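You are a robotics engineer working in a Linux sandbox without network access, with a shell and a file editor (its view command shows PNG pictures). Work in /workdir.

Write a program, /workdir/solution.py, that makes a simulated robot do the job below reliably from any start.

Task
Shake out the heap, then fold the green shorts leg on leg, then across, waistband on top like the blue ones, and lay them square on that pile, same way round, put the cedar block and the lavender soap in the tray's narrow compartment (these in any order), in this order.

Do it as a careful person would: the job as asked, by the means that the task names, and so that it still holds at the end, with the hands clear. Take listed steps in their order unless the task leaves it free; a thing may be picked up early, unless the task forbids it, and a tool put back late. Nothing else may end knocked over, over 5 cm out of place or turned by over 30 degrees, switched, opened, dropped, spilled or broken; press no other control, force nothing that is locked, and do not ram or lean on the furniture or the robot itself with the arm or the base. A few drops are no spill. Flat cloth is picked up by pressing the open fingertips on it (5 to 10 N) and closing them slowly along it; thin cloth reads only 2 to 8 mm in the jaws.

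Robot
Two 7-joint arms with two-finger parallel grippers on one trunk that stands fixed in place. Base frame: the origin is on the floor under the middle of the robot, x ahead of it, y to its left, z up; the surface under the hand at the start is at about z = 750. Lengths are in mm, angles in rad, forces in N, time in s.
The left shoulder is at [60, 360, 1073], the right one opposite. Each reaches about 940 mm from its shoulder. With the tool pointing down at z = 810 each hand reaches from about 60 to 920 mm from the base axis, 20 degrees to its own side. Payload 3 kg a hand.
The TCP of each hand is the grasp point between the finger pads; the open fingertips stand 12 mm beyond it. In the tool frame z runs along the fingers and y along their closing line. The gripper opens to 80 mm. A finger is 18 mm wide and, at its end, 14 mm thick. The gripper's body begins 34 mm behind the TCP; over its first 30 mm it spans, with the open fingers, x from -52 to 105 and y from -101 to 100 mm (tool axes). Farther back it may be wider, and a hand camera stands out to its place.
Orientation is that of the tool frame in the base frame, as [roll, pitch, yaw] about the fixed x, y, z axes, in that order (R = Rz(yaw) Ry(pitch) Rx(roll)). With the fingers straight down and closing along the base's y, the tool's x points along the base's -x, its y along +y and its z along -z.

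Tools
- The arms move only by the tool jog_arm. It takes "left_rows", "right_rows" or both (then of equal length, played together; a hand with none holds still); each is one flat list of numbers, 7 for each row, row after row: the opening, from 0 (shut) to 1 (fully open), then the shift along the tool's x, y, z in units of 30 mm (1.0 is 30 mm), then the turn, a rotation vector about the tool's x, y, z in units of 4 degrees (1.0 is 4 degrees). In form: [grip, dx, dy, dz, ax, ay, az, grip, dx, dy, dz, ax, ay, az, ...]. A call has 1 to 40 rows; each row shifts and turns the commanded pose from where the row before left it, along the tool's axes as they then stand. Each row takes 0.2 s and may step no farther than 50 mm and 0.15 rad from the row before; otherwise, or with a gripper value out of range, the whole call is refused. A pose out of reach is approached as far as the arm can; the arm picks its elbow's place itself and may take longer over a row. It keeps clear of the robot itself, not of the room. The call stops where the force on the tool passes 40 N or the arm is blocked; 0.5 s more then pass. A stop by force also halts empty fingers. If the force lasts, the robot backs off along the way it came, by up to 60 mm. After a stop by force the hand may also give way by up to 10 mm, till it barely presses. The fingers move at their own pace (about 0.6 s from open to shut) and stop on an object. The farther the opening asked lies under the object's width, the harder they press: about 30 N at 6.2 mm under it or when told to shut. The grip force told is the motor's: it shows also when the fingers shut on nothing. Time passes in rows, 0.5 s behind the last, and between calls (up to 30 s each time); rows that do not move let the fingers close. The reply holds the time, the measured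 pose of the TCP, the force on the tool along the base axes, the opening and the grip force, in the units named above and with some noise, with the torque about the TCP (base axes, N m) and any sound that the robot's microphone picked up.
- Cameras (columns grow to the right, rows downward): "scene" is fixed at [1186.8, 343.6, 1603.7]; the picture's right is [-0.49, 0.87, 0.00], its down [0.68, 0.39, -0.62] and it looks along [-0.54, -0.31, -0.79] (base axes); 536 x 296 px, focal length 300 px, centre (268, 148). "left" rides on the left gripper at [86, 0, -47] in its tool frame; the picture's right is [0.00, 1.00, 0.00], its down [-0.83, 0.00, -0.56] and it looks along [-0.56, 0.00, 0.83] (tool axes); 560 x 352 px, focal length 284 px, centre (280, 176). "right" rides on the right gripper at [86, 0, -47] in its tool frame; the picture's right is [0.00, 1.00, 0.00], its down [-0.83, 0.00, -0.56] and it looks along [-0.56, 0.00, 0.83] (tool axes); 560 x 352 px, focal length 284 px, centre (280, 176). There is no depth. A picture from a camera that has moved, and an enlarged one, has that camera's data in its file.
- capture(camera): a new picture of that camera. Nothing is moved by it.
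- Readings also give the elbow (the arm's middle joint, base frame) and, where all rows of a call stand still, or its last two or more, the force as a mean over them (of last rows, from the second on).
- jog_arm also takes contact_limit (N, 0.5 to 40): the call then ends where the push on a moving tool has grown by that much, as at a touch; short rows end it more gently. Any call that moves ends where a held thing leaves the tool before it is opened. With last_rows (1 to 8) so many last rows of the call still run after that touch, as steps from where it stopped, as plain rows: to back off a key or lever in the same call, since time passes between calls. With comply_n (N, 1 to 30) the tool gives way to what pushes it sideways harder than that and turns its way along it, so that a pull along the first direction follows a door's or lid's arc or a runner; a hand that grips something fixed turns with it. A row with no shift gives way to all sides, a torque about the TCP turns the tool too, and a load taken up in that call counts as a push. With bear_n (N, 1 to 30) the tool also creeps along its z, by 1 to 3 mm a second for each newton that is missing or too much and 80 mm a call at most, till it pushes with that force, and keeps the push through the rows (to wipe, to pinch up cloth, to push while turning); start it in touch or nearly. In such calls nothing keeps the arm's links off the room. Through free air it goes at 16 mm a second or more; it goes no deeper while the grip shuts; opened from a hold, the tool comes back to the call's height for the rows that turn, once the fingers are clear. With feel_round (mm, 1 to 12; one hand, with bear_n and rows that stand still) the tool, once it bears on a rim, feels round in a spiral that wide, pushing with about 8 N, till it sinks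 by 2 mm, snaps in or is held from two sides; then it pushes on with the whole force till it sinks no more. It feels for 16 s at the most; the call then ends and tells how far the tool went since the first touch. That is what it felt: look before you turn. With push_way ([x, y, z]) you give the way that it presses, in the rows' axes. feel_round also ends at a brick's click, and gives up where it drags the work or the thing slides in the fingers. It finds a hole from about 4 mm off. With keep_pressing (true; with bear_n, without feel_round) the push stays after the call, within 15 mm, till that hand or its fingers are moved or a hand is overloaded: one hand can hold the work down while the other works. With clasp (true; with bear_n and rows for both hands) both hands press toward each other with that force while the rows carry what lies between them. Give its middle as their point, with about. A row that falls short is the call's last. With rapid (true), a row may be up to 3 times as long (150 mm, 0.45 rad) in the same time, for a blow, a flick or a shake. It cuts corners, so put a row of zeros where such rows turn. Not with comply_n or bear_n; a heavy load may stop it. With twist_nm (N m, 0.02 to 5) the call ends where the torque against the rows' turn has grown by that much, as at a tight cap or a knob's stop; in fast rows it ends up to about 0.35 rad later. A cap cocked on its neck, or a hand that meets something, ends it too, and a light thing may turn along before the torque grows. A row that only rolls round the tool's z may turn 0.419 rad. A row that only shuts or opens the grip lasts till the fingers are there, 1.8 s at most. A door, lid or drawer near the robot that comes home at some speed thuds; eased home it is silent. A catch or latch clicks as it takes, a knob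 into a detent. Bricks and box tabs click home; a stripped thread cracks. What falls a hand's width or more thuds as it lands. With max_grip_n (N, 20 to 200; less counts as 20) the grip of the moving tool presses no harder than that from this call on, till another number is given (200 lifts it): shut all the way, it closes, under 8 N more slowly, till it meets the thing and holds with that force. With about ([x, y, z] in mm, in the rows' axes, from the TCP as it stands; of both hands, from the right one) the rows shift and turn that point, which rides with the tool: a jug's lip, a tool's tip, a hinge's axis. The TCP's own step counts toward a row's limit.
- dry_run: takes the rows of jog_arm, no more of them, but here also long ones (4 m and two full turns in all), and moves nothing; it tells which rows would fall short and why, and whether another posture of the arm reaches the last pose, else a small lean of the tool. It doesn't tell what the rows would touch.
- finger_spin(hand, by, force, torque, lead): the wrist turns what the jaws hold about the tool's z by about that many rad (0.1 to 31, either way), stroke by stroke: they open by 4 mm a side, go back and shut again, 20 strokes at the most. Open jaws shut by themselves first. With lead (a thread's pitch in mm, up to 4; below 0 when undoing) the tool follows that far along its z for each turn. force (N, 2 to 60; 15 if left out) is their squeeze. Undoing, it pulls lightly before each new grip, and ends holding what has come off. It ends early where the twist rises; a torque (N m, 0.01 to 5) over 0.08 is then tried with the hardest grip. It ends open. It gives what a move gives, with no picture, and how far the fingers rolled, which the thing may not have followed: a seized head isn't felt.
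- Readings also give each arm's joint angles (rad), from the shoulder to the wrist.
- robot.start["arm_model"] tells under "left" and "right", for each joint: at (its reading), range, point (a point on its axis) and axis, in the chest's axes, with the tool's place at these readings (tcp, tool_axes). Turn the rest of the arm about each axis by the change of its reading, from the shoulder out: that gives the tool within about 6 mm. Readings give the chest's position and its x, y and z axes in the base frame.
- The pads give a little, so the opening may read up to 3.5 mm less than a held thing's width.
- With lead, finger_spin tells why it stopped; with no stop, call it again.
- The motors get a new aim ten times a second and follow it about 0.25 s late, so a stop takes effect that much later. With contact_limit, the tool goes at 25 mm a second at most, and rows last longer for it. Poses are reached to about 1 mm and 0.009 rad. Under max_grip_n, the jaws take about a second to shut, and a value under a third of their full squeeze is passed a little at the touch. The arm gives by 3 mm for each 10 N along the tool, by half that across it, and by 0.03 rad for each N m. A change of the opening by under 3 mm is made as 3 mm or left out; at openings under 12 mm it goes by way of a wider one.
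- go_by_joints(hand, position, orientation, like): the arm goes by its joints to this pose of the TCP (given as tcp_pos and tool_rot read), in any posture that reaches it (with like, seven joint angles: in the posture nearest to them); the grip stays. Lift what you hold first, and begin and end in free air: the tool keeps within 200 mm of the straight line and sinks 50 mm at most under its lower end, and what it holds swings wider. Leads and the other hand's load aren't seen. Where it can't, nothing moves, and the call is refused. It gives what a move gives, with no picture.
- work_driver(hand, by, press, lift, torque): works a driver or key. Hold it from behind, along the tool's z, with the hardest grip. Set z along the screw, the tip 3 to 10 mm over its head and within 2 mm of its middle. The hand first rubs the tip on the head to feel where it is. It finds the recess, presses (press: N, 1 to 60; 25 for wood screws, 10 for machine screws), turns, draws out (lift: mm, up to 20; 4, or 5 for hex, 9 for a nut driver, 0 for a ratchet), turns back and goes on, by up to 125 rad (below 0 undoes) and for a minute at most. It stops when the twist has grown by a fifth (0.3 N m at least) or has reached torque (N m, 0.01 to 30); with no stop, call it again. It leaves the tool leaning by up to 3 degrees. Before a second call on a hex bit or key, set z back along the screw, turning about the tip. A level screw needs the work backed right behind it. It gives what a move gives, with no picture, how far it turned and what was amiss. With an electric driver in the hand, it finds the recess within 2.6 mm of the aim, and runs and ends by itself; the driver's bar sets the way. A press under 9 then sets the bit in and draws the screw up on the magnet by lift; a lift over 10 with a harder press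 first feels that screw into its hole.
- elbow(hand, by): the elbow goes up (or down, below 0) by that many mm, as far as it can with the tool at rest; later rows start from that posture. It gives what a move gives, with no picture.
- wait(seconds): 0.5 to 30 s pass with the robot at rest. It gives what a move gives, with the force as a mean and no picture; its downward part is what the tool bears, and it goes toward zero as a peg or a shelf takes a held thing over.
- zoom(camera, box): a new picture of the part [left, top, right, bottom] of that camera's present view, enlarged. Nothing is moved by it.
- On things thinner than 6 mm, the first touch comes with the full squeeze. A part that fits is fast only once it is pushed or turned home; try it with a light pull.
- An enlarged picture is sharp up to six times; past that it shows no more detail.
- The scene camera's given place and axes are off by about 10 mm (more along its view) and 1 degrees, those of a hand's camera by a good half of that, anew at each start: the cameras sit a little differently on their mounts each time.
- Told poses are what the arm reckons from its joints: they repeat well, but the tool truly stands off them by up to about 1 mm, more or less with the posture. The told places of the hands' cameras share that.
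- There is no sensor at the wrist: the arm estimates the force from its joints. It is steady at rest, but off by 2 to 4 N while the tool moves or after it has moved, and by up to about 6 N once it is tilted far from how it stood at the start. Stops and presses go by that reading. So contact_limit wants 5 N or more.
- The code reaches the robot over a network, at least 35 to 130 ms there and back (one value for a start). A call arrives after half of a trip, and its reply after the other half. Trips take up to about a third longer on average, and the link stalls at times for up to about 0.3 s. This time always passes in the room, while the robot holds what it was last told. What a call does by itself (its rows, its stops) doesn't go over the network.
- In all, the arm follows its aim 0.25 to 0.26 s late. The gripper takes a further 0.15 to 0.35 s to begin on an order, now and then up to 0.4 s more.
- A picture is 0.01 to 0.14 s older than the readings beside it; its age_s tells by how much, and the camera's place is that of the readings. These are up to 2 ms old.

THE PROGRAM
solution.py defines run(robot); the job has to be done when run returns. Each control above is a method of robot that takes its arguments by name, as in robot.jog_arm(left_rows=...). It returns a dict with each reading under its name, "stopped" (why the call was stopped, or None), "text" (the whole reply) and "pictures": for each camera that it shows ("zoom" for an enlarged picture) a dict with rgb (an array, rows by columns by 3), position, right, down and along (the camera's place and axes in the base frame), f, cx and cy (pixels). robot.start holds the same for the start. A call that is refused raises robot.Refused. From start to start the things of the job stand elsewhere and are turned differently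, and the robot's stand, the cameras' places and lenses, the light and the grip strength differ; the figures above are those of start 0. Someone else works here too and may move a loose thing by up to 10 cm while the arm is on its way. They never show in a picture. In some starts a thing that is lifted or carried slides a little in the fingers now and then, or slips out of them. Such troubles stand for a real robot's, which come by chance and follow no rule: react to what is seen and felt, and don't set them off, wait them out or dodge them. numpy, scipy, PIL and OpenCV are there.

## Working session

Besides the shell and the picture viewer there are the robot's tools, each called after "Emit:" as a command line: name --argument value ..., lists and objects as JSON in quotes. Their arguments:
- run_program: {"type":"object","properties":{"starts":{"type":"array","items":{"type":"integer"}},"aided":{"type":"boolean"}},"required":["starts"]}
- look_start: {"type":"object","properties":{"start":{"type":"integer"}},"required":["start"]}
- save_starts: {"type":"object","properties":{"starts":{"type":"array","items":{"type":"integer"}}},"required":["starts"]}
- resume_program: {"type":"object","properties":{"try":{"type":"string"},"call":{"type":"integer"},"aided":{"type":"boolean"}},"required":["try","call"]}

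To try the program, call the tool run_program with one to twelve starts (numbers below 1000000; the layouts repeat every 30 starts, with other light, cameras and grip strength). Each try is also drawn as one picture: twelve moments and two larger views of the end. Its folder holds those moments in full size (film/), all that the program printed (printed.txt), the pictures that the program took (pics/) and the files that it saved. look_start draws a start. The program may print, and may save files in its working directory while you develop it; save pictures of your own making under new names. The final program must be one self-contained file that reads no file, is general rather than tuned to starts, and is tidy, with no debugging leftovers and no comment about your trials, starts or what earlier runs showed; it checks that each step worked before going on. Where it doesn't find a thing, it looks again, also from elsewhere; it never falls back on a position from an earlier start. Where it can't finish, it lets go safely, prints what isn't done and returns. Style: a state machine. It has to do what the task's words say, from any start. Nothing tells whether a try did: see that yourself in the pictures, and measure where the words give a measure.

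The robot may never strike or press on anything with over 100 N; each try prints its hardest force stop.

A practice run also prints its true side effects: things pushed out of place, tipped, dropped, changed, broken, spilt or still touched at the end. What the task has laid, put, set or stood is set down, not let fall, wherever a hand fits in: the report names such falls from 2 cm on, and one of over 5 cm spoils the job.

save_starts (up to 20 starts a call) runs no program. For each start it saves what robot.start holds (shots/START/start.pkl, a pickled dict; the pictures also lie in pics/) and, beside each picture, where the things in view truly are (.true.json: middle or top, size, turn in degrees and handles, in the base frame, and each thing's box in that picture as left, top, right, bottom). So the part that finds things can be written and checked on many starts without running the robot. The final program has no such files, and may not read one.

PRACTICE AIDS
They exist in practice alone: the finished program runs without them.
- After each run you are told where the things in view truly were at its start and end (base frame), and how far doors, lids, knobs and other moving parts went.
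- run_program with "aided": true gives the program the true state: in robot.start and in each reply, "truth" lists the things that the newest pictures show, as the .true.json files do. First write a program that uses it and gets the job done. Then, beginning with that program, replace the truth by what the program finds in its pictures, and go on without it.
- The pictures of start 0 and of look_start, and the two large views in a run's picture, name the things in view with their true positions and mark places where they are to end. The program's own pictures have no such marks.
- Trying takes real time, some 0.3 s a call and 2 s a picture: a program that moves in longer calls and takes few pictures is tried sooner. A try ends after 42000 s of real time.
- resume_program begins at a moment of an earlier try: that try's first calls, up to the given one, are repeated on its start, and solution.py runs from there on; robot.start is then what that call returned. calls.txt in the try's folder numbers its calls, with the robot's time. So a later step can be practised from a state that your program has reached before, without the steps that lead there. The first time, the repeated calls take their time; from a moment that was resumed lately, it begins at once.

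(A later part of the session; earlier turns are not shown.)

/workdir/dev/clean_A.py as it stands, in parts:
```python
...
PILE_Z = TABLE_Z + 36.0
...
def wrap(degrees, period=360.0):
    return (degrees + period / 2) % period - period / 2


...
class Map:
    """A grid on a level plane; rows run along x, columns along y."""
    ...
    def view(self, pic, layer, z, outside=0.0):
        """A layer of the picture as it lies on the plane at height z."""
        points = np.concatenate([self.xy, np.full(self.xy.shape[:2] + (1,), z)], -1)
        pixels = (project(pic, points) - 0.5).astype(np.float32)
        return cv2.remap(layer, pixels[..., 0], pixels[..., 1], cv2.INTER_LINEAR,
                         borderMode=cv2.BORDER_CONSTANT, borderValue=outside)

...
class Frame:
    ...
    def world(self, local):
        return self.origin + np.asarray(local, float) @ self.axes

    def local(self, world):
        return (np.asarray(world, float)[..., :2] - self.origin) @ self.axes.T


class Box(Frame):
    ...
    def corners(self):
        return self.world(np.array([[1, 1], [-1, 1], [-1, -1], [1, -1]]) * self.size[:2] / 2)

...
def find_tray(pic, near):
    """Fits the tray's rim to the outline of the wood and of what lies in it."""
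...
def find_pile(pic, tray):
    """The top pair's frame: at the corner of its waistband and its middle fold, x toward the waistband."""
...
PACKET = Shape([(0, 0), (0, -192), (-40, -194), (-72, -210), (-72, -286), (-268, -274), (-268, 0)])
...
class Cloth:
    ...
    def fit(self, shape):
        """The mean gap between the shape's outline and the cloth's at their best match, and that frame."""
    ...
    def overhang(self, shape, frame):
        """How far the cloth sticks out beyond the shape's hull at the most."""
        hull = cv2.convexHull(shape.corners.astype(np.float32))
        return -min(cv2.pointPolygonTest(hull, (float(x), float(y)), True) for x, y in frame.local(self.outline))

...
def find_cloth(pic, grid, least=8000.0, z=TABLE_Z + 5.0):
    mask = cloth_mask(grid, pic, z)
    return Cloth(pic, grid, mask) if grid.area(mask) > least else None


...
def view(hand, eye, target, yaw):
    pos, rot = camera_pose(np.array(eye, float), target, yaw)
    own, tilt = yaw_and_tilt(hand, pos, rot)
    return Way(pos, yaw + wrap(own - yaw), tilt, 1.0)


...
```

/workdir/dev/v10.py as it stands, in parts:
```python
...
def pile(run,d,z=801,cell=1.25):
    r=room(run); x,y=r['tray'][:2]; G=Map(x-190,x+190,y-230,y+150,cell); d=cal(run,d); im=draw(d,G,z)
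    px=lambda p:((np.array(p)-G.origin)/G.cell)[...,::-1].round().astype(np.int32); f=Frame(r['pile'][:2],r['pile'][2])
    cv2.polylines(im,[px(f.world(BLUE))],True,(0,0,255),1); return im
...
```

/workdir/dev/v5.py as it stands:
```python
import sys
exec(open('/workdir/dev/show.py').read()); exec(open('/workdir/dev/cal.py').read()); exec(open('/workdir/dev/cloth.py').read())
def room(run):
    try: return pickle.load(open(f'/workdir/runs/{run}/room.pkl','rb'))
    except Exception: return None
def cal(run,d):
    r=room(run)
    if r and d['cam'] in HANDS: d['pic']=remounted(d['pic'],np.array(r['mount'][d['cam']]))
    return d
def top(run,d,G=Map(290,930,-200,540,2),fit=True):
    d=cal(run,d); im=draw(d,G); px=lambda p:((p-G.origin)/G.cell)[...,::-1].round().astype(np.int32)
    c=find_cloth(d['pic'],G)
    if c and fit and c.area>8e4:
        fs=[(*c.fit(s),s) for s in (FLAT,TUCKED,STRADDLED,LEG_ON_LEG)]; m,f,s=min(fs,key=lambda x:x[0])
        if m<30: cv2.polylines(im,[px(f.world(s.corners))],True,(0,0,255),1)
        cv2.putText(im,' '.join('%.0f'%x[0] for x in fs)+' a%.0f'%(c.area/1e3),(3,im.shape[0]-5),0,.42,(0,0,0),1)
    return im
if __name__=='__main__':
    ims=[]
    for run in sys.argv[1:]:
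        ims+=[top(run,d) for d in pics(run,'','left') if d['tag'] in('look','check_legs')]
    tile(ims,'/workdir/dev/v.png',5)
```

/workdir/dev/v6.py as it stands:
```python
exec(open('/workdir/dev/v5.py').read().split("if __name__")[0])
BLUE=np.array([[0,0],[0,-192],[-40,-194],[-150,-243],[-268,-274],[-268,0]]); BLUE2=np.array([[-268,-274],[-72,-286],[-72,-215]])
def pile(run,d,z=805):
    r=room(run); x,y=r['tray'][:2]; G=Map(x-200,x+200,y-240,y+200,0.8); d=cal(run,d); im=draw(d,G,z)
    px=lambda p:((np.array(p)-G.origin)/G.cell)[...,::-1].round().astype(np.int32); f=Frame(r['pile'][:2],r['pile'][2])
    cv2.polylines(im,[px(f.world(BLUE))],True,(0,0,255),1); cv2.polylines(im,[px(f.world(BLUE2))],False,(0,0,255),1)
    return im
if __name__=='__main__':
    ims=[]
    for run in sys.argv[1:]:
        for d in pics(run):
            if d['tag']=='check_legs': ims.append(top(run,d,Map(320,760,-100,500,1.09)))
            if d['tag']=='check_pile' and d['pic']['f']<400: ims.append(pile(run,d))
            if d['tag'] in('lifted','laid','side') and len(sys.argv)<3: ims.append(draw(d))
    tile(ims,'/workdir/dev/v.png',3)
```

View /tmp/a138.png

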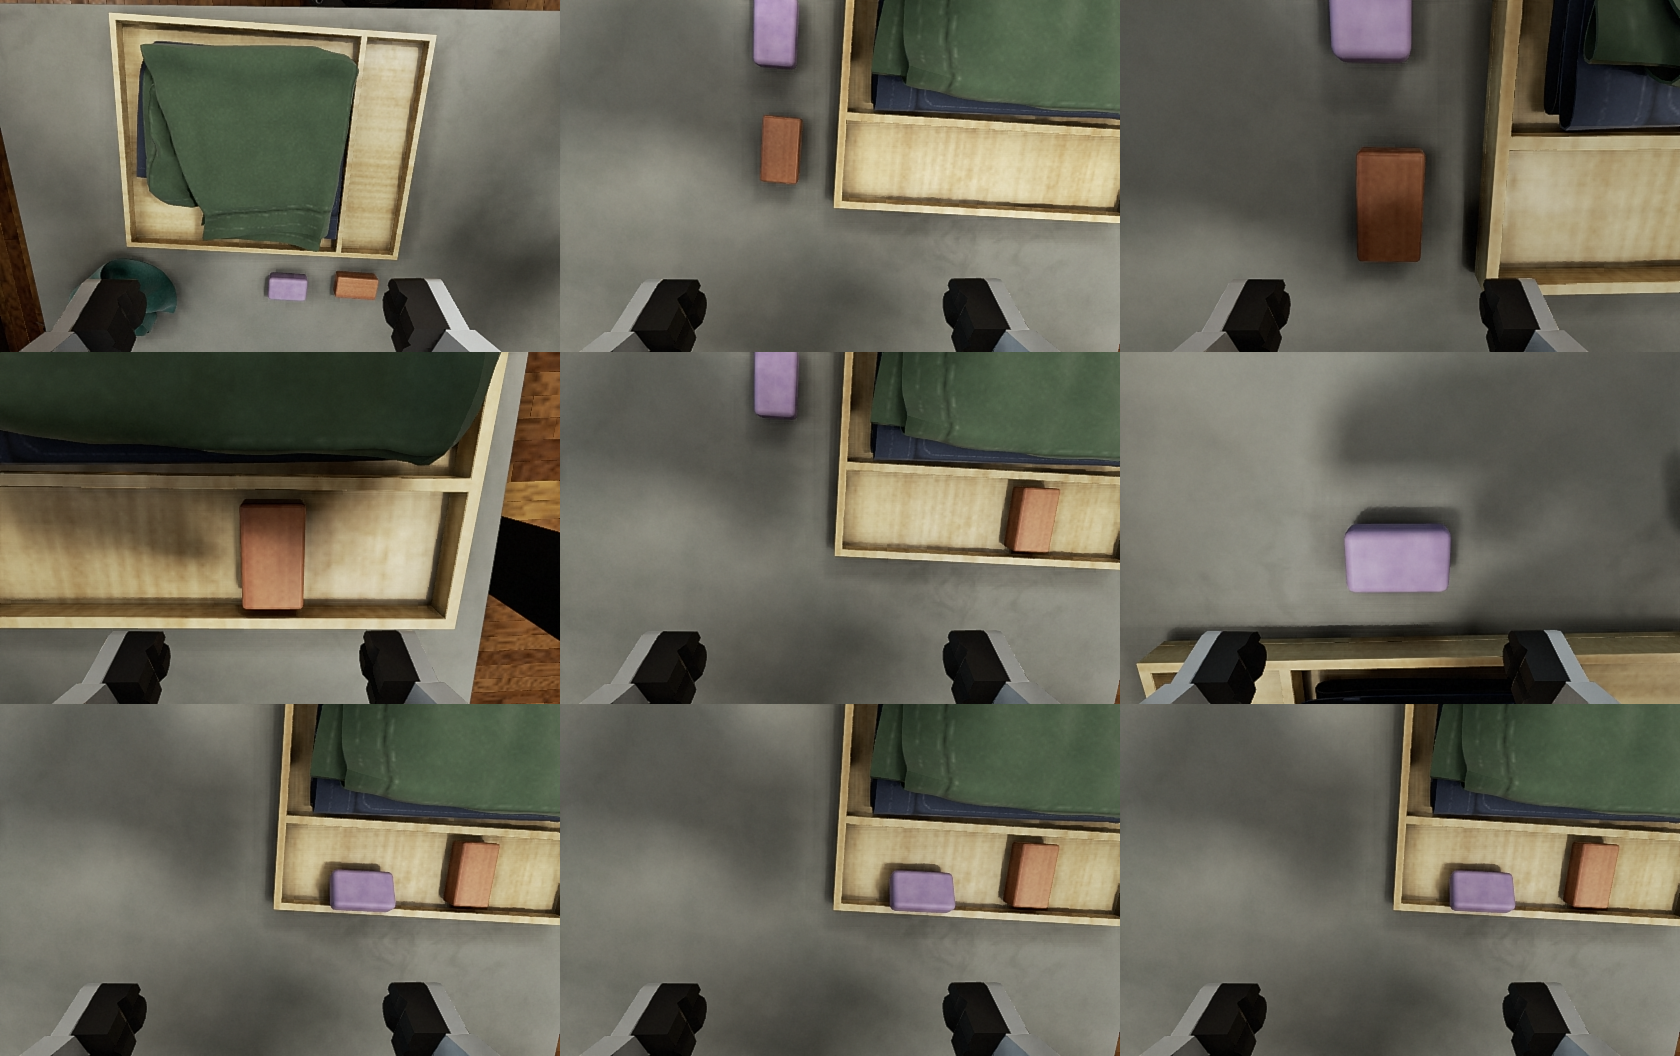

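```bash
cd /workdir; cat dev/pk.py; cat dev/v10.py; cat dev/rp.py | head -60; ls runs/032_start138 runs/032_start138/film; cat runs/032_start138/pics/131_right.json
```

```text
exec(open('/workdir/dev/v5.py').read().split("if __name__")[0])
import os
for run in sorted(os.listdir('/workdir/runs')):
    if run[:3] not in sys.argv[1:]: continue
    r=room(run)
    for d in pics(run,'','right') if r else []:
        if d['tag']=='check_pile':
            x,y=r['tray'][:2]; c=find_cloth(cal(run,d)['pic'],Map(x-260,x+260,y-320,y+320,1.5),20000,PILE_Z+22); P=Frame(r['pile'][:2],r['pile'][2])
            if not c: continue
            l=P.local(c.outline); lo,hi=l.min(0)-PACKET.corners.min(0),l.max(0)-PACKET.corners.max(0); g,f=c.fit(PACKET)
            t=[t for t in d['truth'] if t['name']=='green shorts'][0]
            print(f'{run:12s} lo{lo.round()} hi{hi.round()} size{(hi-lo).round()} gap {g:.1f} yaw {wrap(f.yaw-P.yaw):.1f} over {c.overhang(PACKET,f):.0f} top {t["top_z"]}')
exec(open('/workdir/dev/v6.py').read().split("if __name__")[0].replace("exec(open('/workdir/dev/v5.py').read().split(\"","pass#") if 0 else open('/workdir/dev/v5.py').read().split("if __name__")[0])
BLUE=PACKET.corners
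def pile(run,d,z=801,cell=1.25):
    r=room(run); x,y=r['tray'][:2]; G=Map(x-190,x+190,y-230,y+150,cell); d=cal(run,d); im=draw(d,G,z)
    px=lambda p:((np.array(p)-G.origin)/G.cell)[...,::-1].round().astype(np.int32); f=Frame(r['pile'][:2],r['pile'][2])
    cv2.polylines(im,[px(f.world(BLUE))],True,(0,0,255),1); return im
def bright(im): return np.clip(255*(im/255.)**.7,0,255).astype(np.uint8)
if __name__=='__main__':
    tr=sys.argv[1]; rows=[]
    for s in sys.argv[2:]:
        run=f'{tr}_start{s}'; ds=pics(run); r=room(run); n=r['near']; last=None
        for i,d in enumerate(ds):
            if d['tag']=='look' and d['cam']=='left': last=d
            if d['tag']=='check_legs':
                a=draw(cal(run,last),Map(n+150,n+530,-60,440,1.25)); b=draw(cal(run,d),Map(n,n+380,r['left']-600,r['left']-30,1.25))
                nxt=[e for e in ds[i+1:] if e['tag'] in('check_pile','check_legs')][:1]
                c=pile(run,nxt[0]) if nxt and nxt[0]['tag']=='check_pile' else np.zeros((304,304,3),np.uint8)
                rows.append(bright(np.hstack([a[:304,:400],b[:304,:456],c[:304,:304]])))
    if len(rows)%2: rows.append(rows[0]*0)
    im=np.vstack([np.hstack(rows[i:i+2]) for i in range(0,len(rows),2)]); k=min(1,2000/im.shape[1]); cv2.imwrite('/workdir/dev/v.png',cv2.resize(im,None,fx=k,fy=k,interpolation=cv2.INTER_AREA))
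# replays the look decisions of dev runs; collects the chosen pinches and what came of them
import sys,re,pickle,glob,os,numpy as np
src=''.join(open(f'/workdir/dev/{n}.py').read() for n in('core','vis','cal','cloth','job'))
exec(src)
class R:
    class Refused(Exception): pass
    start=pickle.load(open('/workdir/shots/1/start.pkl','rb'))
out=[]
for d in sorted(sum([glob.glob(f'/workdir/runs/{t}_start*') for t in sys.argv[1:]],[])):
    L=open(d+'/log.txt').read().split('\n'); room=pickle.load(open(d+'/room.pkl','rb'))
    cap=None; held=None
    for i,l in enumerate(L):
        m=re.match(r'\[(\d+)\] capture left (look|check_legs)',l)
        if m: cap=int(m[1])
        m=re.match(r'\[\d+ .*\] spread L\((\S+) (\S+) .*R\((\S+) (\S+) ',l)
        if m: held=np.array(m.groups(),float).reshape(2,2)-[35,0]
        m=re.match(r"  # -> (take_corners|fold_legs|fold_across) (\w*) (\[.*\])",l)
        if not m: continue
        job=Job(R); job.mount={h:np.array(v) for h,v in room['mount'].items()}; job.near=room['near']; job.left=room['left']
        job.tray=Box(room['tray'][:2],room['tray'][2],TRAY); job.pile=Frame(room['pile'][:2],room['pile'][2])
        job.blocks={n:Box(b[:2],b[2],BLOCKS[n][1]) for n,b in room['blocks'].items()}
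        job.lays=eval(m[3]); job.held=held; job.arms.reaches=lambda *a:True
        pic=remounted(pickle.load(open(f'{d}/p{cap:03d}.pkl','rb'))['pic'],job.mount['left'])
        job.cloth=find_cloth(pic,job.table_map()); job.see_cloth=lambda far:job.cloth
        nxt=job.look()
        if nxt.__name__=='check_legs': nxt=nxt()
        rest=[]
        for k in L[i+1:]:
            if '# ->' in k or 'lay_on_pile' in k: break
            rest.append(k)
        res=' '.join(re.sub(r'OFF.*','OFF',k.strip()[2:]) for k in rest if 'MISHAP' in k or '# OFF' in k)
        if nxt.__name__!=m[1]: print(d[-11:],cap,'differs',m[1],nxt.__name__,res); continue
        P=job.pinches
        edge=min(p.xy[0]-45*abs(direction(p.yaw+90)[0])-job.near for p in P.values())
        out.append(dict(run=d[-11:],cap=cap,hold=job.hold,far=job.lays[-1]=='waist',near=job.near,left=job.left,res=res,edge=edge,
            P={h:(p.xy.round(1).tolist(),round(float(p.yaw),1),round(float(p.tilt@direction(p.yaw))),p.opening,p.corner and p.corner.tip.round(1).tolist()) for h,p in P.items()}))
pickle.dump(out,open('/workdir/dev/cases.pkl','wb'))
print(len(out))
for c in sorted(out,key=lambda c:c['edge'])[:24]: print(c['run'],c['cap'],c['hold'],round(c['edge']),[(np.round(v[0]).tolist(),round(v[1])) for v in c['P'].values()],c['res'][:70])
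runs/032_start138:
calls.txt
film
film.png
pics
printed.txt
solution.py

runs/032_start138/film:
00_0s.png
01_21s.png
02_40s.png
03_64s.png
04_82s.png
05_100s.png
06_119s.png
07_144s.png
08_170s.png
09_215s.png
10_254s.png
11_291s.png
{"position": [473.8, -340.8, 1196.0], "right": [-0.005, 1.0, -0.002], "down": [0.9725, 0.0053, 0.2332], "along": [0.2332, -0.0007, -0.9725], "f": 283.5, "cx": 280.0, "cy": 176.0, "age_s": 0.04}
```

```bash
cd /workdir; cat dev/vis.py | sed -n 1,150p; sed -n 1,185p dev/cloth.py
```

```text
# ---------------------------------------------------------------- seeing

class Map:
    """A grid on a level plane; rows run along x, columns along y."""

    def __init__(self, x0, x1, y0, y1, cell):
        self.origin, self.cell = np.array([x0, y0], float), float(cell)
        self.xy = np.stack(np.meshgrid(np.arange(x0, x1, cell), np.arange(y0, y1, cell), indexing="ij"), -1)

    def view(self, pic, layer, z, outside=0.0):
        """A layer of the picture as it lies on the plane at height z."""
        points = np.concatenate([self.xy, np.full(self.xy.shape[:2] + (1,), z)], -1)
        pixels = (project(pic, points) - 0.5).astype(np.float32)
        return cv2.remap(layer, pixels[..., 0], pixels[..., 1], cv2.INTER_LINEAR,
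                         borderMode=cv2.BORDER_CONSTANT, borderValue=outside)

    def outline(self, mask):
        contours = cv2.findContours(mask.astype(np.uint8), cv2.RETR_EXTERNAL, cv2.CHAIN_APPROX_NONE)[0]
        return self.origin + max(contours, key=cv2.contourArea)[:, 0, ::-1] * self.cell

    def area(self, mask):
        return mask.sum() * self.cell ** 2

    def opened(self, mask, width):
        size = int(width / self.cell) | 1
        return cv2.morphologyEx(mask.astype(np.uint8), cv2.MORPH_OPEN, np.ones((size, size), np.uint8)) > 0


class Frame:
    """A place and a heading on the table."""

    def __init__(self, origin, yaw):
        self.origin, self.yaw = np.array(origin[:2], float), float(yaw)
        self.axes = np.stack([direction(yaw), direction(yaw + 90.0)])

    def world(self, local):
        return self.origin + np.asarray(local, float) @ self.axes

    def local(self, world):
        return (np.asarray(world, float)[..., :2] - self.origin) @ self.axes.T


class Box(Frame):
    """A box that stands on the table; its size is along its heading, across it and up."""

    def __init__(self, origin, yaw, size):
        super().__init__(origin, yaw)
        self.size = np.array(size, float)

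    def corners(self):
        return self.world(np.array([[1, 1], [-1, 1], [-1, -1], [1, -1]]) * self.size[:2] / 2)

    def distance(self, points):
        return np.linalg.norm(np.maximum(abs(self.local(points)) - self.size[:2] / 2, 0.0), axis=-1)


def colours(pic):
    """Log ratios green/red and green/blue, and log brightness, each relative to the grey table."""
    logs = np.log(cv2.GaussianBlur(pic["rgb"].astype(np.float32), (0, 0), 0.7) + 6.0)
    layers = np.dstack([logs[..., 1] - logs[..., 0], logs[..., 1] - logs[..., 2], logs[..., 1]])
    some = layers[::4, ::4].reshape(-1, 3)
    grey = some[(abs(some[:, 0] + 0.02) < 0.1) & (abs(some[:, 1] - 0.06) < 0.12) & (some[:, 2] > 4.4)]
    table = np.median(grey, 0) if len(grey) > 200 else np.array([-0.02, 0.07, 5.0])
    return layers - table.astype(np.float32)


def likeness(pic, stuff):
    """Above zero where the picture has that stuff's colour, in warm light or in cool."""
    red, blue, light = np.moveaxis(colours(pic), -1, 0)
    green, warm = 0.6 * red + 0.4 * blue, blue - red
    tests = {"green": (green - 0.07, red + 0.01),
             "blue": (-warm - 0.17, -0.3 - light, 0.03 - green),
             "pine": (warm + 0.35 * light - 0.15,),
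             "cedar": (warm - 0.25, warm + 0.3 * light - 0.24, 0.01 - green, light + 2.2),
             "soap": (-green - 0.06, 0.14 - warm, light + 1.4),
             "table": (0.38 - warm, light + 1.15)}
    return np.min(tests[stuff], 0)


def largest(mask):
    labels, count = ndimage.label(mask)
    if count == 0:
        return mask
    return labels == 1 + np.argmax(np.bincount(labels.ravel())[1:])


def coloured(grid, pic, stuff, z, margin=0.0):
    return grid.opened(grid.view(pic, likeness(pic, stuff), z, -1.0) > margin, 5.0)


def cloth_mask(grid, pic, z):
    return ndimage.binary_fill_holes(largest(coloured(grid, pic, "green", z)))


def rectangle(points):
    """The smallest rectangle round the points, headed within 45 degrees of the base's x."""
    yaw = wrap(cv2.minAreaRect(points.astype(np.float32))[2], 90.0)
    frame = Frame([0.0, 0.0], yaw)
    low, high = frame.local(points).min(0), frame.local(points).max(0)
    return Box(frame.world((low + high) / 2), yaw, [*(high - low), 0.0])


def find_table(pic):
    """The x of the table's near edge and the y of its left edge."""
    grid = Map(220, 900, -100, 760, 2)
    top = largest(grid.opened(coloured(grid, pic, "table", TABLE_Z), 30.0))
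    if grid.area(top) < 1e5:
        return None
    near = np.percentile(np.argmax(top, 0)[top.sum(0) > 100], 25)
    left = np.percentile((top.shape[1] - np.argmax(top[:, ::-1], 1))[top.sum(1) > 100], 75)
    return grid.origin + np.array([near, left]) * grid.cell


def find_tray(pic, near):
    """Fits the tray's rim to the outline of the wood and of what lies in it."""
    grid = Map(near + 4, near + 620, -820, 60, 1.5)
    z = TABLE_Z + TRAY[2]
    wood = grid.view(pic, likeness(pic, "pine"), z, -1.0) > 0
    parts = wood | coloured(grid, pic, "blue", z) | coloured(grid, pic, "green", z)
    filled = largest(grid.opened(ndimage.binary_fill_holes(~grid.opened(~parts, 10.0)), 20.0))
    core = largest(grid.opened(filled, 190.0))
    if grid.area(core) < 0.5 * TRAY[0] * TRAY[1]:
        return None
    outline, guess = grid.outline(filled)[::2], rectangle(grid.outline(core))

    def misfit(pose):
        return (abs(Frame(pose[:2], pose[2]).local(outline)) - TRAY[:2] / 2 - pose[3]).max(1)

    pose = np.array([*guess.origin, guess.yaw, 0.0])
    for scale in (6.0, 2.0):
        pose = optimize.least_squares(misfit, pose, loss="cauchy", f_scale=scale).x
    tray = Box(pose[:2], pose[2], TRAY)
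    rim = tray.local(outline[abs(misfit(pose)) < 4.0]) / (TRAY[:2] / 2)
    sides = np.concatenate([(rim > 0.95).sum(0), (rim < -0.95).sum(0)]) * 2 * grid.cell
    return tray if np.sort(sides)[1] > 150.0 and sides.sum() > 1.2 * TRAY[:2].sum() and abs(pose[3]) < 8.0 else None


def find_pile(pic, tray):
    """The top pair's frame: at the corner of its waistband and its middle fold, x toward the waistband."""
    grid = Map(tray.origin[0] - 220, tray.origin[0] + 220, tray.origin[1] - 270, tray.origin[1] + 270, 1)
    blue = largest(coloured(grid, pic, "blue", PILE_Z) & (tray.distance(grid.xy) == 0))
    if grid.area(blue) < 0.6 * FOLDED[0] * FOLDED[1]:
        return None
    seen = rectangle(grid.outline(blue))
    return Frame(seen.world(seen.size[:2] / 2), seen.yaw)


def find_block(pic, name, grid, allowed, floor=TABLE_Z, tolerance=6.0):


# ---------------------------------------------------------------- the shorts

def mirrored(half):
    return half + [(x, -y) for x, y in half[::-1] if y]


class Shape:
    """An outline of the shorts: the origin is the middle of the waist, the legs point to -x."""

    def __init__(self, corners):
        self.corners = np.array(corners, float)
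        edges = zip(self.corners, np.roll(self.corners, -1, 0))
        self.outline = np.vstack([np.linspace(a, b, int(np.linalg.norm(b - a) / 2), False) for a, b in edges])
        self.tree = cKDTree(self.outline)
        moments = cv2.moments(self.corners.astype(np.float32))
        self.area = moments["m00"]
        self.middle = np.array([moments["m10"], moments["m01"]]) / self.area


WAIST, HEM, LENGTH = 195.0, 277.0, 462.0
FOLD_AT = 260.0            # from the waist to the cross fold
ONE_SIDE = [(0, 0), (0, WAIST), (-40, WAIST + 2), (-130, 236), (-260, 266), (-LENGTH, HEM), (-442, 33), (-265, 14),
            (-250, 0)]
FLAT = Shape(mirrored(ONE_SIDE))
TUCKED = Shape(mirrored([(-18, 0), (0, 167), (-35, 158), (-200, 208), (-450, 250), (-465, 60), (-285, 12),
                         (-280, 0)]))
STRADDLED = Shape(mirrored([(4, 0), (0, 187), (-45, 190), (-150, 232), (-260, 255), (-440, 282), (-448, 255),
                            (-285, 0)]))
LEG_ON_LEG = Shape([(x, -y) for x, y in ONE_SIDE])
PACKET = Shape([(0, 0), (0, -192), (-40, -194), (-72, -210), (-72, -286), (-268, -274), (-268, 0)])


class Corner:
    """A tip of the cloth's outline and the way into the cloth from there."""

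    def __init__(self, tip, inward):
        self.tip, self.inward = np.array(tip, float), unit(inward)


class Cloth:
    """The shorts as they lie, seen from above."""

    def __init__(self, pic, grid, mask):
        self.pic = pic
        self.points = grid.xy[mask]
        self.outline = grid.outline(mask)
        self.area = grid.area(mask)
        self.cell = grid.cell
        self.middle = grid.xy.reshape(-1, 2)[np.argmax(ndimage.distance_transform_edt(mask))]
        self.sparse = grid.xy[::3, ::3][mask[::3, ::3]]

    def around(self, point, radius):
        return self.points[np.linalg.norm(self.points - point, axis=1) < radius]

    def corner_at(self, tip):
        return Corner(tip, self.around(tip, 50.0).mean(0) - tip)

    def corner(self, outward, near=None, radius=80.0):
        """The outline's farthest tip in a direction, within the radius if a place is named."""
        outline = self.outline
        if near is not None:
            distance = np.linalg.norm(outline - near, axis=1)
            outline = outline[distance < max(radius, distance.min() + 20.0)]
        reach = outline @ unit(outward)
        best = outline[np.argmax(reach)]
        level = (reach > reach.max() - 3.0) & (np.linalg.norm(outline - best, axis=1) < 30.0)
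        return self.corner_at(outline[level].mean(0))

    def tips(self):
        """The outline's corners, the sharpest first."""
        outline = self.outline[::3]
        fullness = np.array([(np.linalg.norm(self.sparse - p, axis=1) < 45.0).sum() for p in outline])
        fullness = fullness * (3 * self.cell) ** 2 / (np.pi * 45.0 ** 2)
        tips = []
        for i in np.argsort(fullness):
            if fullness[i] < 0.45 and all(np.linalg.norm(outline[i] - t.tip) > 70.0 for t in tips):
                tips.append(self.corner_at(outline[i]))
        return tips

    def spans(self, first, second):
        """Whether the cloth fills the straight line between two corners."""
        line = np.linspace(first.tip + 15.0 * first.inward, second.tip + 15.0 * second.inward, 20)
        return cKDTree(self.sparse).query(line)[0].max() < 12.0

    def fit(self, shape):
        """The mean gap between the shape's outline and the cloth's at their best match, and that frame."""
        tree, seen, drawn = cKDTree(self.outline), self.outline[::7], shape.outline[::7]

        def frame(pose):
            return Frame(pose[:2] - Frame([0.0, 0.0], pose[2]).world(shape.middle), wrap(pose[2]))

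        def gaps(pose):
            placed = frame(pose)
            return np.concatenate([shape.tree.query(placed.local(seen))[0], tree.query(placed.world(drawn))[0]])

        poses = [np.array([*self.sparse.mean(0), yaw]) for yaw in range(0, 360, 10)]
        means = np.array([gaps(pose).mean() for pose in poses])
        lows = [i for i in np.argsort(means) if means[i] <= min(means[i - 1], means[(i + 1) % 36])]
        fits = [optimize.least_squares(gaps, poses[i], loss="soft_l1", f_scale=10.0, x_scale=[1.0, 1.0, 0.2],
                                       max_nfev=12) for i in lows[:3]]
        best = min(fits, key=lambda fit: fit.fun.mean())
        return best.fun.mean(), frame(best.x)

    def waist_corner(self, frame, side):
        return self.corner(np.array([1.0, 0.75 * side]) @ frame.axes, frame.world([0.0, WAIST * side]))

    def hem_corner(self, frame, side):
        return self.corner(np.array([-1.0, 0.75 * side]) @ frame.axes, frame.world([-450.0, 260.0 * side]))

    def cross_line(self, frame):
        """Where the line of the cross fold meets the middle fold of shorts that lie leg on leg, and its length."""
        local = frame.local(self.outline)
        waist = np.median(local[(local[:, 0] > -90.0) & (abs(local[:, 1] + WAIST / 2) < 60.0), 0])
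        band = local[abs(local[:, 0] - waist + FOLD_AT - 8.0) < 14.0, 1]
        fold, seam = np.median(band[band > -100.0]), np.median(band[band < -100.0])
        return np.array([waist - FOLD_AT, fold]), fold - seam

    def overhang(self, shape, frame):
        """How far the cloth sticks out beyond the shape's hull at the most."""
        hull = cv2.convexHull(shape.corners.astype(np.float32))
        return -min(cv2.pointPolygonTest(hull, (float(x), float(y)), True) for x, y in frame.local(self.outline))

    def rolled_back(self, frame, waist):
        """A waistband whose upper layer has rolled back draws its corners in and shows as a ridge."""
        corners = np.mean([frame.local(self.waist_corner(frame, side).tip)[0] for side in (1, -1)])
        strip = Map(waist - 120.0, waist - 40.0, -90.0, 90.0, 1.5)
        strip.xy = frame.world(strip.xy)
        light = strip.view(self.pic, colours(self.pic)[..., 2].copy(), TABLE_Z + 5.0)
        ridges = abs(ndimage.gaussian_filter(light, (1.5, 8.0), order=(1, 0))).mean(1)
        return corners < waist + 10.0 and ridges[20:].mean() - ridges[:20].mean() > 0.01

    def middle_line(self, frame):
        """Where to pinch the waistband's middle and the gap between the legs; None if the band is rolled over."""
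        local = frame.local(self.outline)
        gap = local[(abs(local[:, 1]) < 70.0) & (abs(local[:, 0] + 300.0) < 120.0)]
        crotch = gap[gap[:, 0] > gap[:, 0].max() - 5.0].mean(0) if len(gap) else np.array([-250.0, 0.0])
        waist = np.median(local[(abs(local[:, 1] - crotch[1]) < 25.0) & (local[:, 0] > -120.0), 0])
        if waist - crotch[0] < 250.0 or self.rolled_back(frame, waist):
            return None
        between = np.array([min(crotch[0] - 20.0, -340.0), crotch[1]])
        while between[0] < crotch[0] - 20.0:
            row = gap[abs(gap[:, 0] - between[0]) < 4.0, 1]
            if len(row) == 0 or np.ptp(row) < 58.0:
                between[1] = (row.min() + row.max()) / 2 if len(row) else between[1]
                break
            between[0] += 5.0
        return frame.world([waist - 32.0, 0.7 * crotch[1] - 6.0]), frame.world(between)


def find_cloth(pic, grid, least=8000.0, z=TABLE_Z + 5.0):
    mask = cloth_mask(grid, pic, z)
    return Cloth(pic, grid, mask) if grid.area(mask) > least else None


def hanging_length(pic, hand_pos):
    """How far the cloth reaches down from the hand, in a picture taken from the side."""
    rows, columns = np.nonzero(largest(ndimage.binary_opening(likeness(pic, "green") > 0, iterations=2)))
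    if len(rows) < 500:
        return None
    ways = ((columns[:, None] - pic["cx"]) * pic["right"] + (rows[:, None] - pic["cy"]) * pic["down"]
            + pic["f"] * pic["along"])
    toward = unit((hand_pos - pic["position"])[:2])
    depth = (hand_pos - pic["position"])[:2] @ toward / np.maximum(ways[:, :2] @ toward, 1.0)
    return hand_pos[2] - np.percentile(pic["position"][2] + depth * ways[:, 2], 0.1)


# ---------------------------------------------------------------- grasps

def clearance(pos, rot, opening, obstacles):
    """The least gap from the gripper's body to the table and from body or fingers to an obstacle."""
    fingers = [[x, s * (opening / 2 + y), TIP] for x in (-9, 9) for s in (-1, 1) for y in (0, 16)]
    points = pos + np.vstack([BODY, fingers]) @ rot.T
    heights = points[:, 2] - TABLE_Z
    return min([heights[:len(BODY)].min()]
               + [np.hypot(box.distance(points), np.maximum(heights - box.size[2], 0.0)).min()
                  for box in obstacles])


def attainable(hand, pos, rot):
    stretch, roll = wrist_state(hand, pos, rot)
    return WRIST_NEAR < stretch < WRIST_REACH and -198.0 < roll < 108.0
```

```bash
cd /workdir; cat > dev/v11.py <<'E'
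# packets of clean runs: rectified last overview picture with the blue pile's outline
import sys,glob,json,os,numpy as np,cv2
from PIL import Image
exec(open('/workdir/dev/clean_A.py').read())
def load(f):
    d=json.load(open(f[:-4]+'.json')); p={k:(np.array(v) if isinstance(v,list) else v) for k,v in d.items()}; p['rgb']=np.array(Image.open(f).convert('RGB')); return p
def bright(im): return np.clip(255*(im/255.)**.7,0,255).astype(np.uint8)
tiles=[]
for run in sorted(glob.glob(f'/workdir/runs/{sys.argv[1]}_start*')):
    if sys.argv[2:] and run.split('start')[-1] not in sys.argv[2:]: continue
    fs=[f for f in sorted(glob.glob(run+'/pics/*_right.png')) if np.linalg.norm(np.array(json.load(open(f[:-4]+'.json'))['position'])-[470,-340,1200])<25]
    ps=[load(f) for f in fs]; pile=None; packets=[]
    for f,p in zip(fs,ps):
        tray=find_tray(p,320.0) or find_tray(p,345.) or find_tray(p,390.)
        pl=tray and find_pile(p,tray)
        if pl: pile,T,bp=pl,tray,p
        elif pile is not None: packets.append((f,p))
    for f,p in packets:
        x,y=T.origin; c=find_cloth(p,Map(x-260,x+260,y-320,y+320,1.5),20000,PILE_Z+22)
        if not c: print(run[-8:],f[-13:],'none'); continue
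        l=pile.local(c.outline); lo,hi=l.min(0)-PACKET.corners.min(0),l.max(0)-PACKET.corners.max(0); g,fr=c.fit(PACKET)
        print(f'{run[-8:]} {f[-13:-10]} lo{lo.round()} hi{hi.round()} size{(hi-lo).round()} gap {g:.1f} yaw {wrap(fr.yaw-pile.yaw):.1f} over {c.overhang(PACKET,fr):.0f}')
    if not packets: print(run,'no packet'); continue
    f,p=packets[-1]; G=Map(x-190,x+190,y-240,y+200,0.9)
    im=bright(G.view(p,p['rgb'],PILE_Z+22))[...,::-1].copy()
    px=lambda q:((np.array(q)-G.origin)/G.cell)[...,::-1].round().astype(np.int32)
    cv2.polylines(im,[px(pile.world(PACKET.corners))],True,(0,0,255),1); cv2.putText(im,run[-8:],(5,15),0,.5,(0,255,255),1); tiles.append(im[:420,:485])
while len(tiles)%4: tiles.append(tiles[0]*0)
cv2.imwrite('/workdir/dev/v.png',np.vstack([np.hstack(tiles[i:i+4]) for i in range(0,len(tiles),4)]))
E
python3 dev/v11.py 032
```

```text
start120 151 lo[-1. -0.] hi[ 5. -5.] size[ 6. -5.] gap 5.6 yaw -1.4 over 4
start122 142 lo[11. 28.] hi[34. 39.] size[23. 11.] gap 7.7 yaw 2.0 over 24
start122 245 lo[ 8. 14.] hi[-9. -8.] size[-17. -22.] gap 13.1 yaw 1.6 over 6
start122 341 lo[10. 14.] hi[ 5. -1.] size[ -5. -16.] gap 7.5 yaw 0.4 over -1
start125 127 lo[2. 7.] hi[ 4. -5.] size[  2. -12.] gap 7.2 yaw -1.0 over 2
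start127 127 lo[-3.  5.] hi[ 2. -4.] size[  5. -10.] gap 5.7 yaw -0.9 over 4
start129 127 lo[-14. -14.] hi[ -1. -10.] size[13.  5.] gap 4.2 yaw -1.9 over 8
start131 217 lo[ 9. -2.] hi[17. -9.] size[ 8. -8.] gap 6.8 yaw -3.9 over 4
start131 329 lo[2. 8.] hi[ 9. -8.] size[  7. -16.] gap 6.9 yaw 2.7 over 6
start134 302 lo[ 3. -2.] hi[  7. -12.] size[  4. -11.] gap 6.4 yaw -0.3 over 2
start136 130 lo[ 2. 12.] hi[-20.   2.] size[-22. -10.] gap 11.1 yaw 2.5 over -2
start136 237 lo[2. 4.] hi[-14.  -6.] size[-16. -10.] gap 9.2 yaw 4.9 over 1
start138 131 lo[-3.  4.] hi[11. -3.] size[15. -7.] gap 5.2 yaw 0.3 over 8
start141 118 lo[19.  6.] hi[33. 66.] size[13. 60.] gap 12.8 yaw 8.9 over 27
start141 207 lo[-1. 14.] hi[-10.  -3.] size[ -9. -16.] gap 10.3 yaw 2.8 over 2
start143 128 lo[7. 1.] hi[18. -7.] size[11. -9.] gap 5.0 yaw 2.1 over 6
start143 227 lo[4. 1.] hi[ 10. -13.] size[  6. -14.] gap 7.4 yaw -0.1 over 6
start146 168 lo[-3.  4.] hi[27. -7.] size[ 30. -11.] gap 6.3 yaw -4.7 over 15
start146 326 lo[-18.   4.] hi[-20.  -2.] size[-2. -6.] gap 5.6 yaw 3.3 over 3
start146 433 lo[-5.  9.] hi[ 2. -2.] size[  7. -10.] gap 6.9 yaw -2.2 over 7
```

View /workdir/dev/v.png

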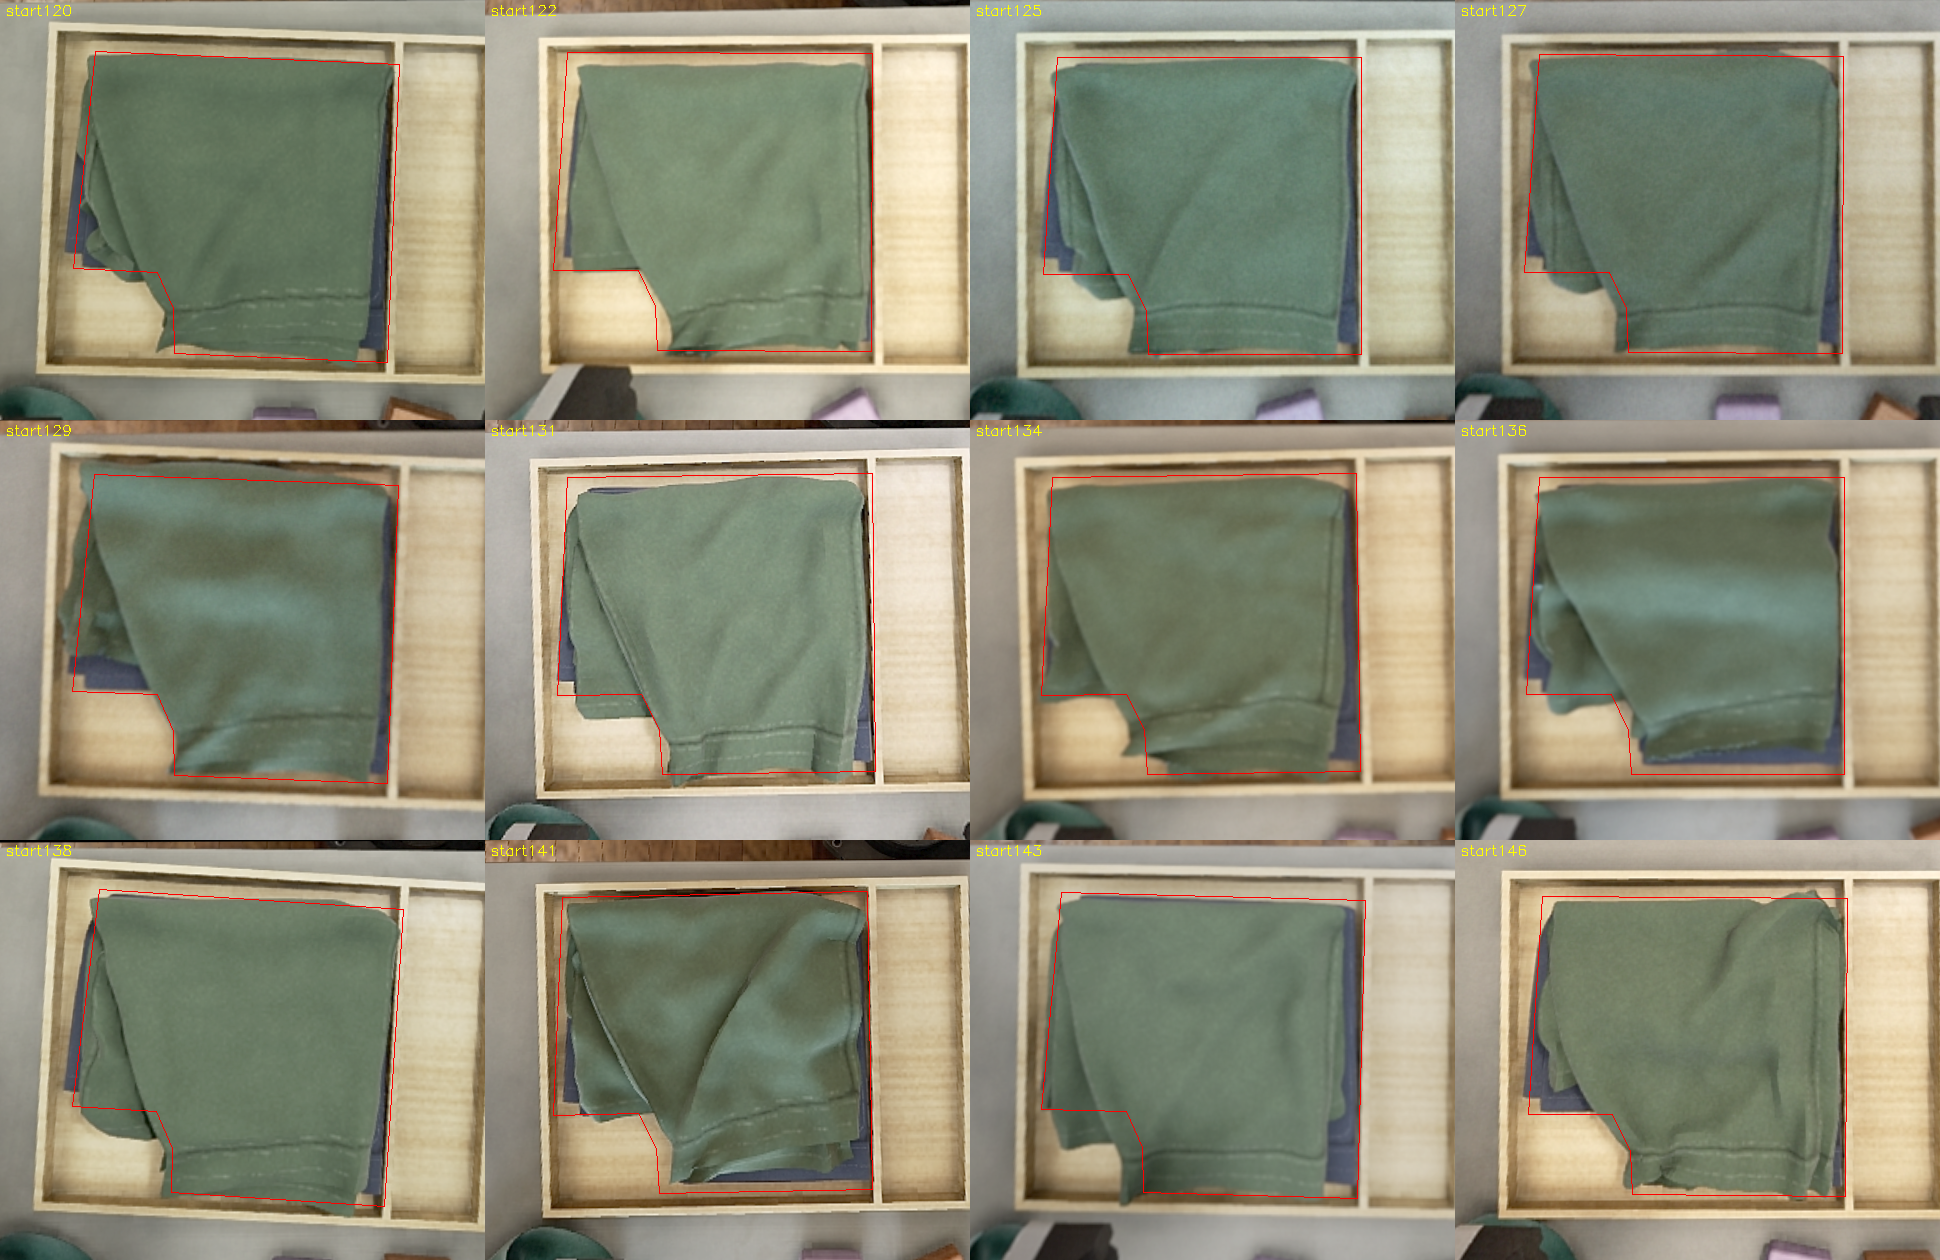

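```bash
cd /workdir; for s in 136 141; do echo $s; for f in runs/032_start$s/pics/*.json; do python3 -c "
import json,sys; d=json.load(open('$f')); print('$f'[-14:-5], [round(x) for x in d['position']], end='; ')"; done | fold -w 4000 | tail -c 1500; echo; tail -1 runs/032_start$s/calls.txt; done
```

```text
136
/000_left [467, 324, 1116]; 000_right [452, -170, 1132]; 000_scene [1012, -490, 1584]; /002_left [601, 300, 1200]; 003_right [600, -521, 1149]; /005_left [721, 130, 1180]; 006_right [740, -330, 1150]; /009_left [380, 191, 1330]; 010_right [470, -341, 1200]; /013_left [381, 191, 1330]; 021_right [480, -400, 950]; 026_right [520, -230, 1131]; 036_right [480, -400, 950]; 041_right [520, -230, 1130]; 051_right [479, -401, 950]; 053_right [519, -230, 1131]; /071_left [381, 188, 1328]; /074_left [379, 399, 990]; 075_right [375, 22, 985]; /094_left [741, 204, 1330]; /111_left [380, 190, 1330]; 113_right [470, -338, 1198]; 130_right [469, -341, 1194]; /146_left [381, 190, 1330]; 153_right [478, -401, 948]; 157_right [519, -230, 1128]; 165_right [478, -401, 948]; 168_right [518, -232, 1128]; /184_left [382, 191, 1331]; /187_left [413, 392, 990]; 188_right [418, 19, 987]; /205_left [740, 203, 1330]; /221_left [381, 191, 1330]; 223_right [472, -340, 1198]; 237_right [473, -342, 1194]; 240_right [722, -245, 1073]; 242_right [794, -197, 933]; 251_right [504, -263, 946]; 253_right [720, -247, 1080]; 255_right [870, -262, 914]; 266_right [624, -102, 920]; 268_right [549, -197, 1120]; 
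227 504.6 s jog_arm
141
/000_left [417, 216, 1080]; 000_right [446, -226, 1121]; 000_scene [1326, -112, 1502]; /002_left [599, 300, 1200]; 003_right [601, -518, 1146]; /005_left [718, 131, 1181]; 006_right [738, -329, 1146]; /009_left [379, 191, 1331]; 010_right [471, -340, 1195]; /013_left [380, 190, 1331]; 021_right [480, -396, 950]; 026_right [519, -228, 1127]; 036_right [481, -395, 951]; 038_right [520, -225, 1127]; /056_left [382, 192, 1328]; /059_left [391, 405, 988]; 060_right [378, 28, 982]; /081_left [739, 178, 1330]; /100_left [380, 190, 1330]; 102_right [475, -338, 1193]; 118_right [474, -344, 1188]; /130_left [380, 194, 1326]; 137_right [478, -395, 946]; 140_right [519, -227, 1122]; /156_left [379, 190, 1331]; /159_left [490, 462, 990]; 160_right [397, 93, 983]; /175_left [740, 178, 1329]; /189_left [378, 192, 1325]; 191_right [473, -341, 1192]; 207_right [475, -341, 1192]; 210_right [723, -250, 1070]; 212_right [813, -240, 930]; 221_right [491, -266, 941]; 223_right [720, -253, 1074]; 226_right [863, -296, 909]; 236_right [607, -108, 916]; 239_right [535, -202, 1115]; 
199 448.6 s jog_arm
```

```bash
cd /workdir; python3 - <<'E'
from PIL import Image
import glob
fs=sorted(glob.glob('runs/032_start*/film.png'))
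im=Image.new('RGB',(1280*2//1,400*3))
for i,s in enumerate((136,141,129,146,134,131)):
    f=Image.open(f'runs/032_start{s}/film.png'); im.paste(f.crop((0,600,1280,1000)),(i%2*1280,i//2*400))
im.resize((2000,938)).save('/tmp/b.png')
E
```

```text
(no output)
```

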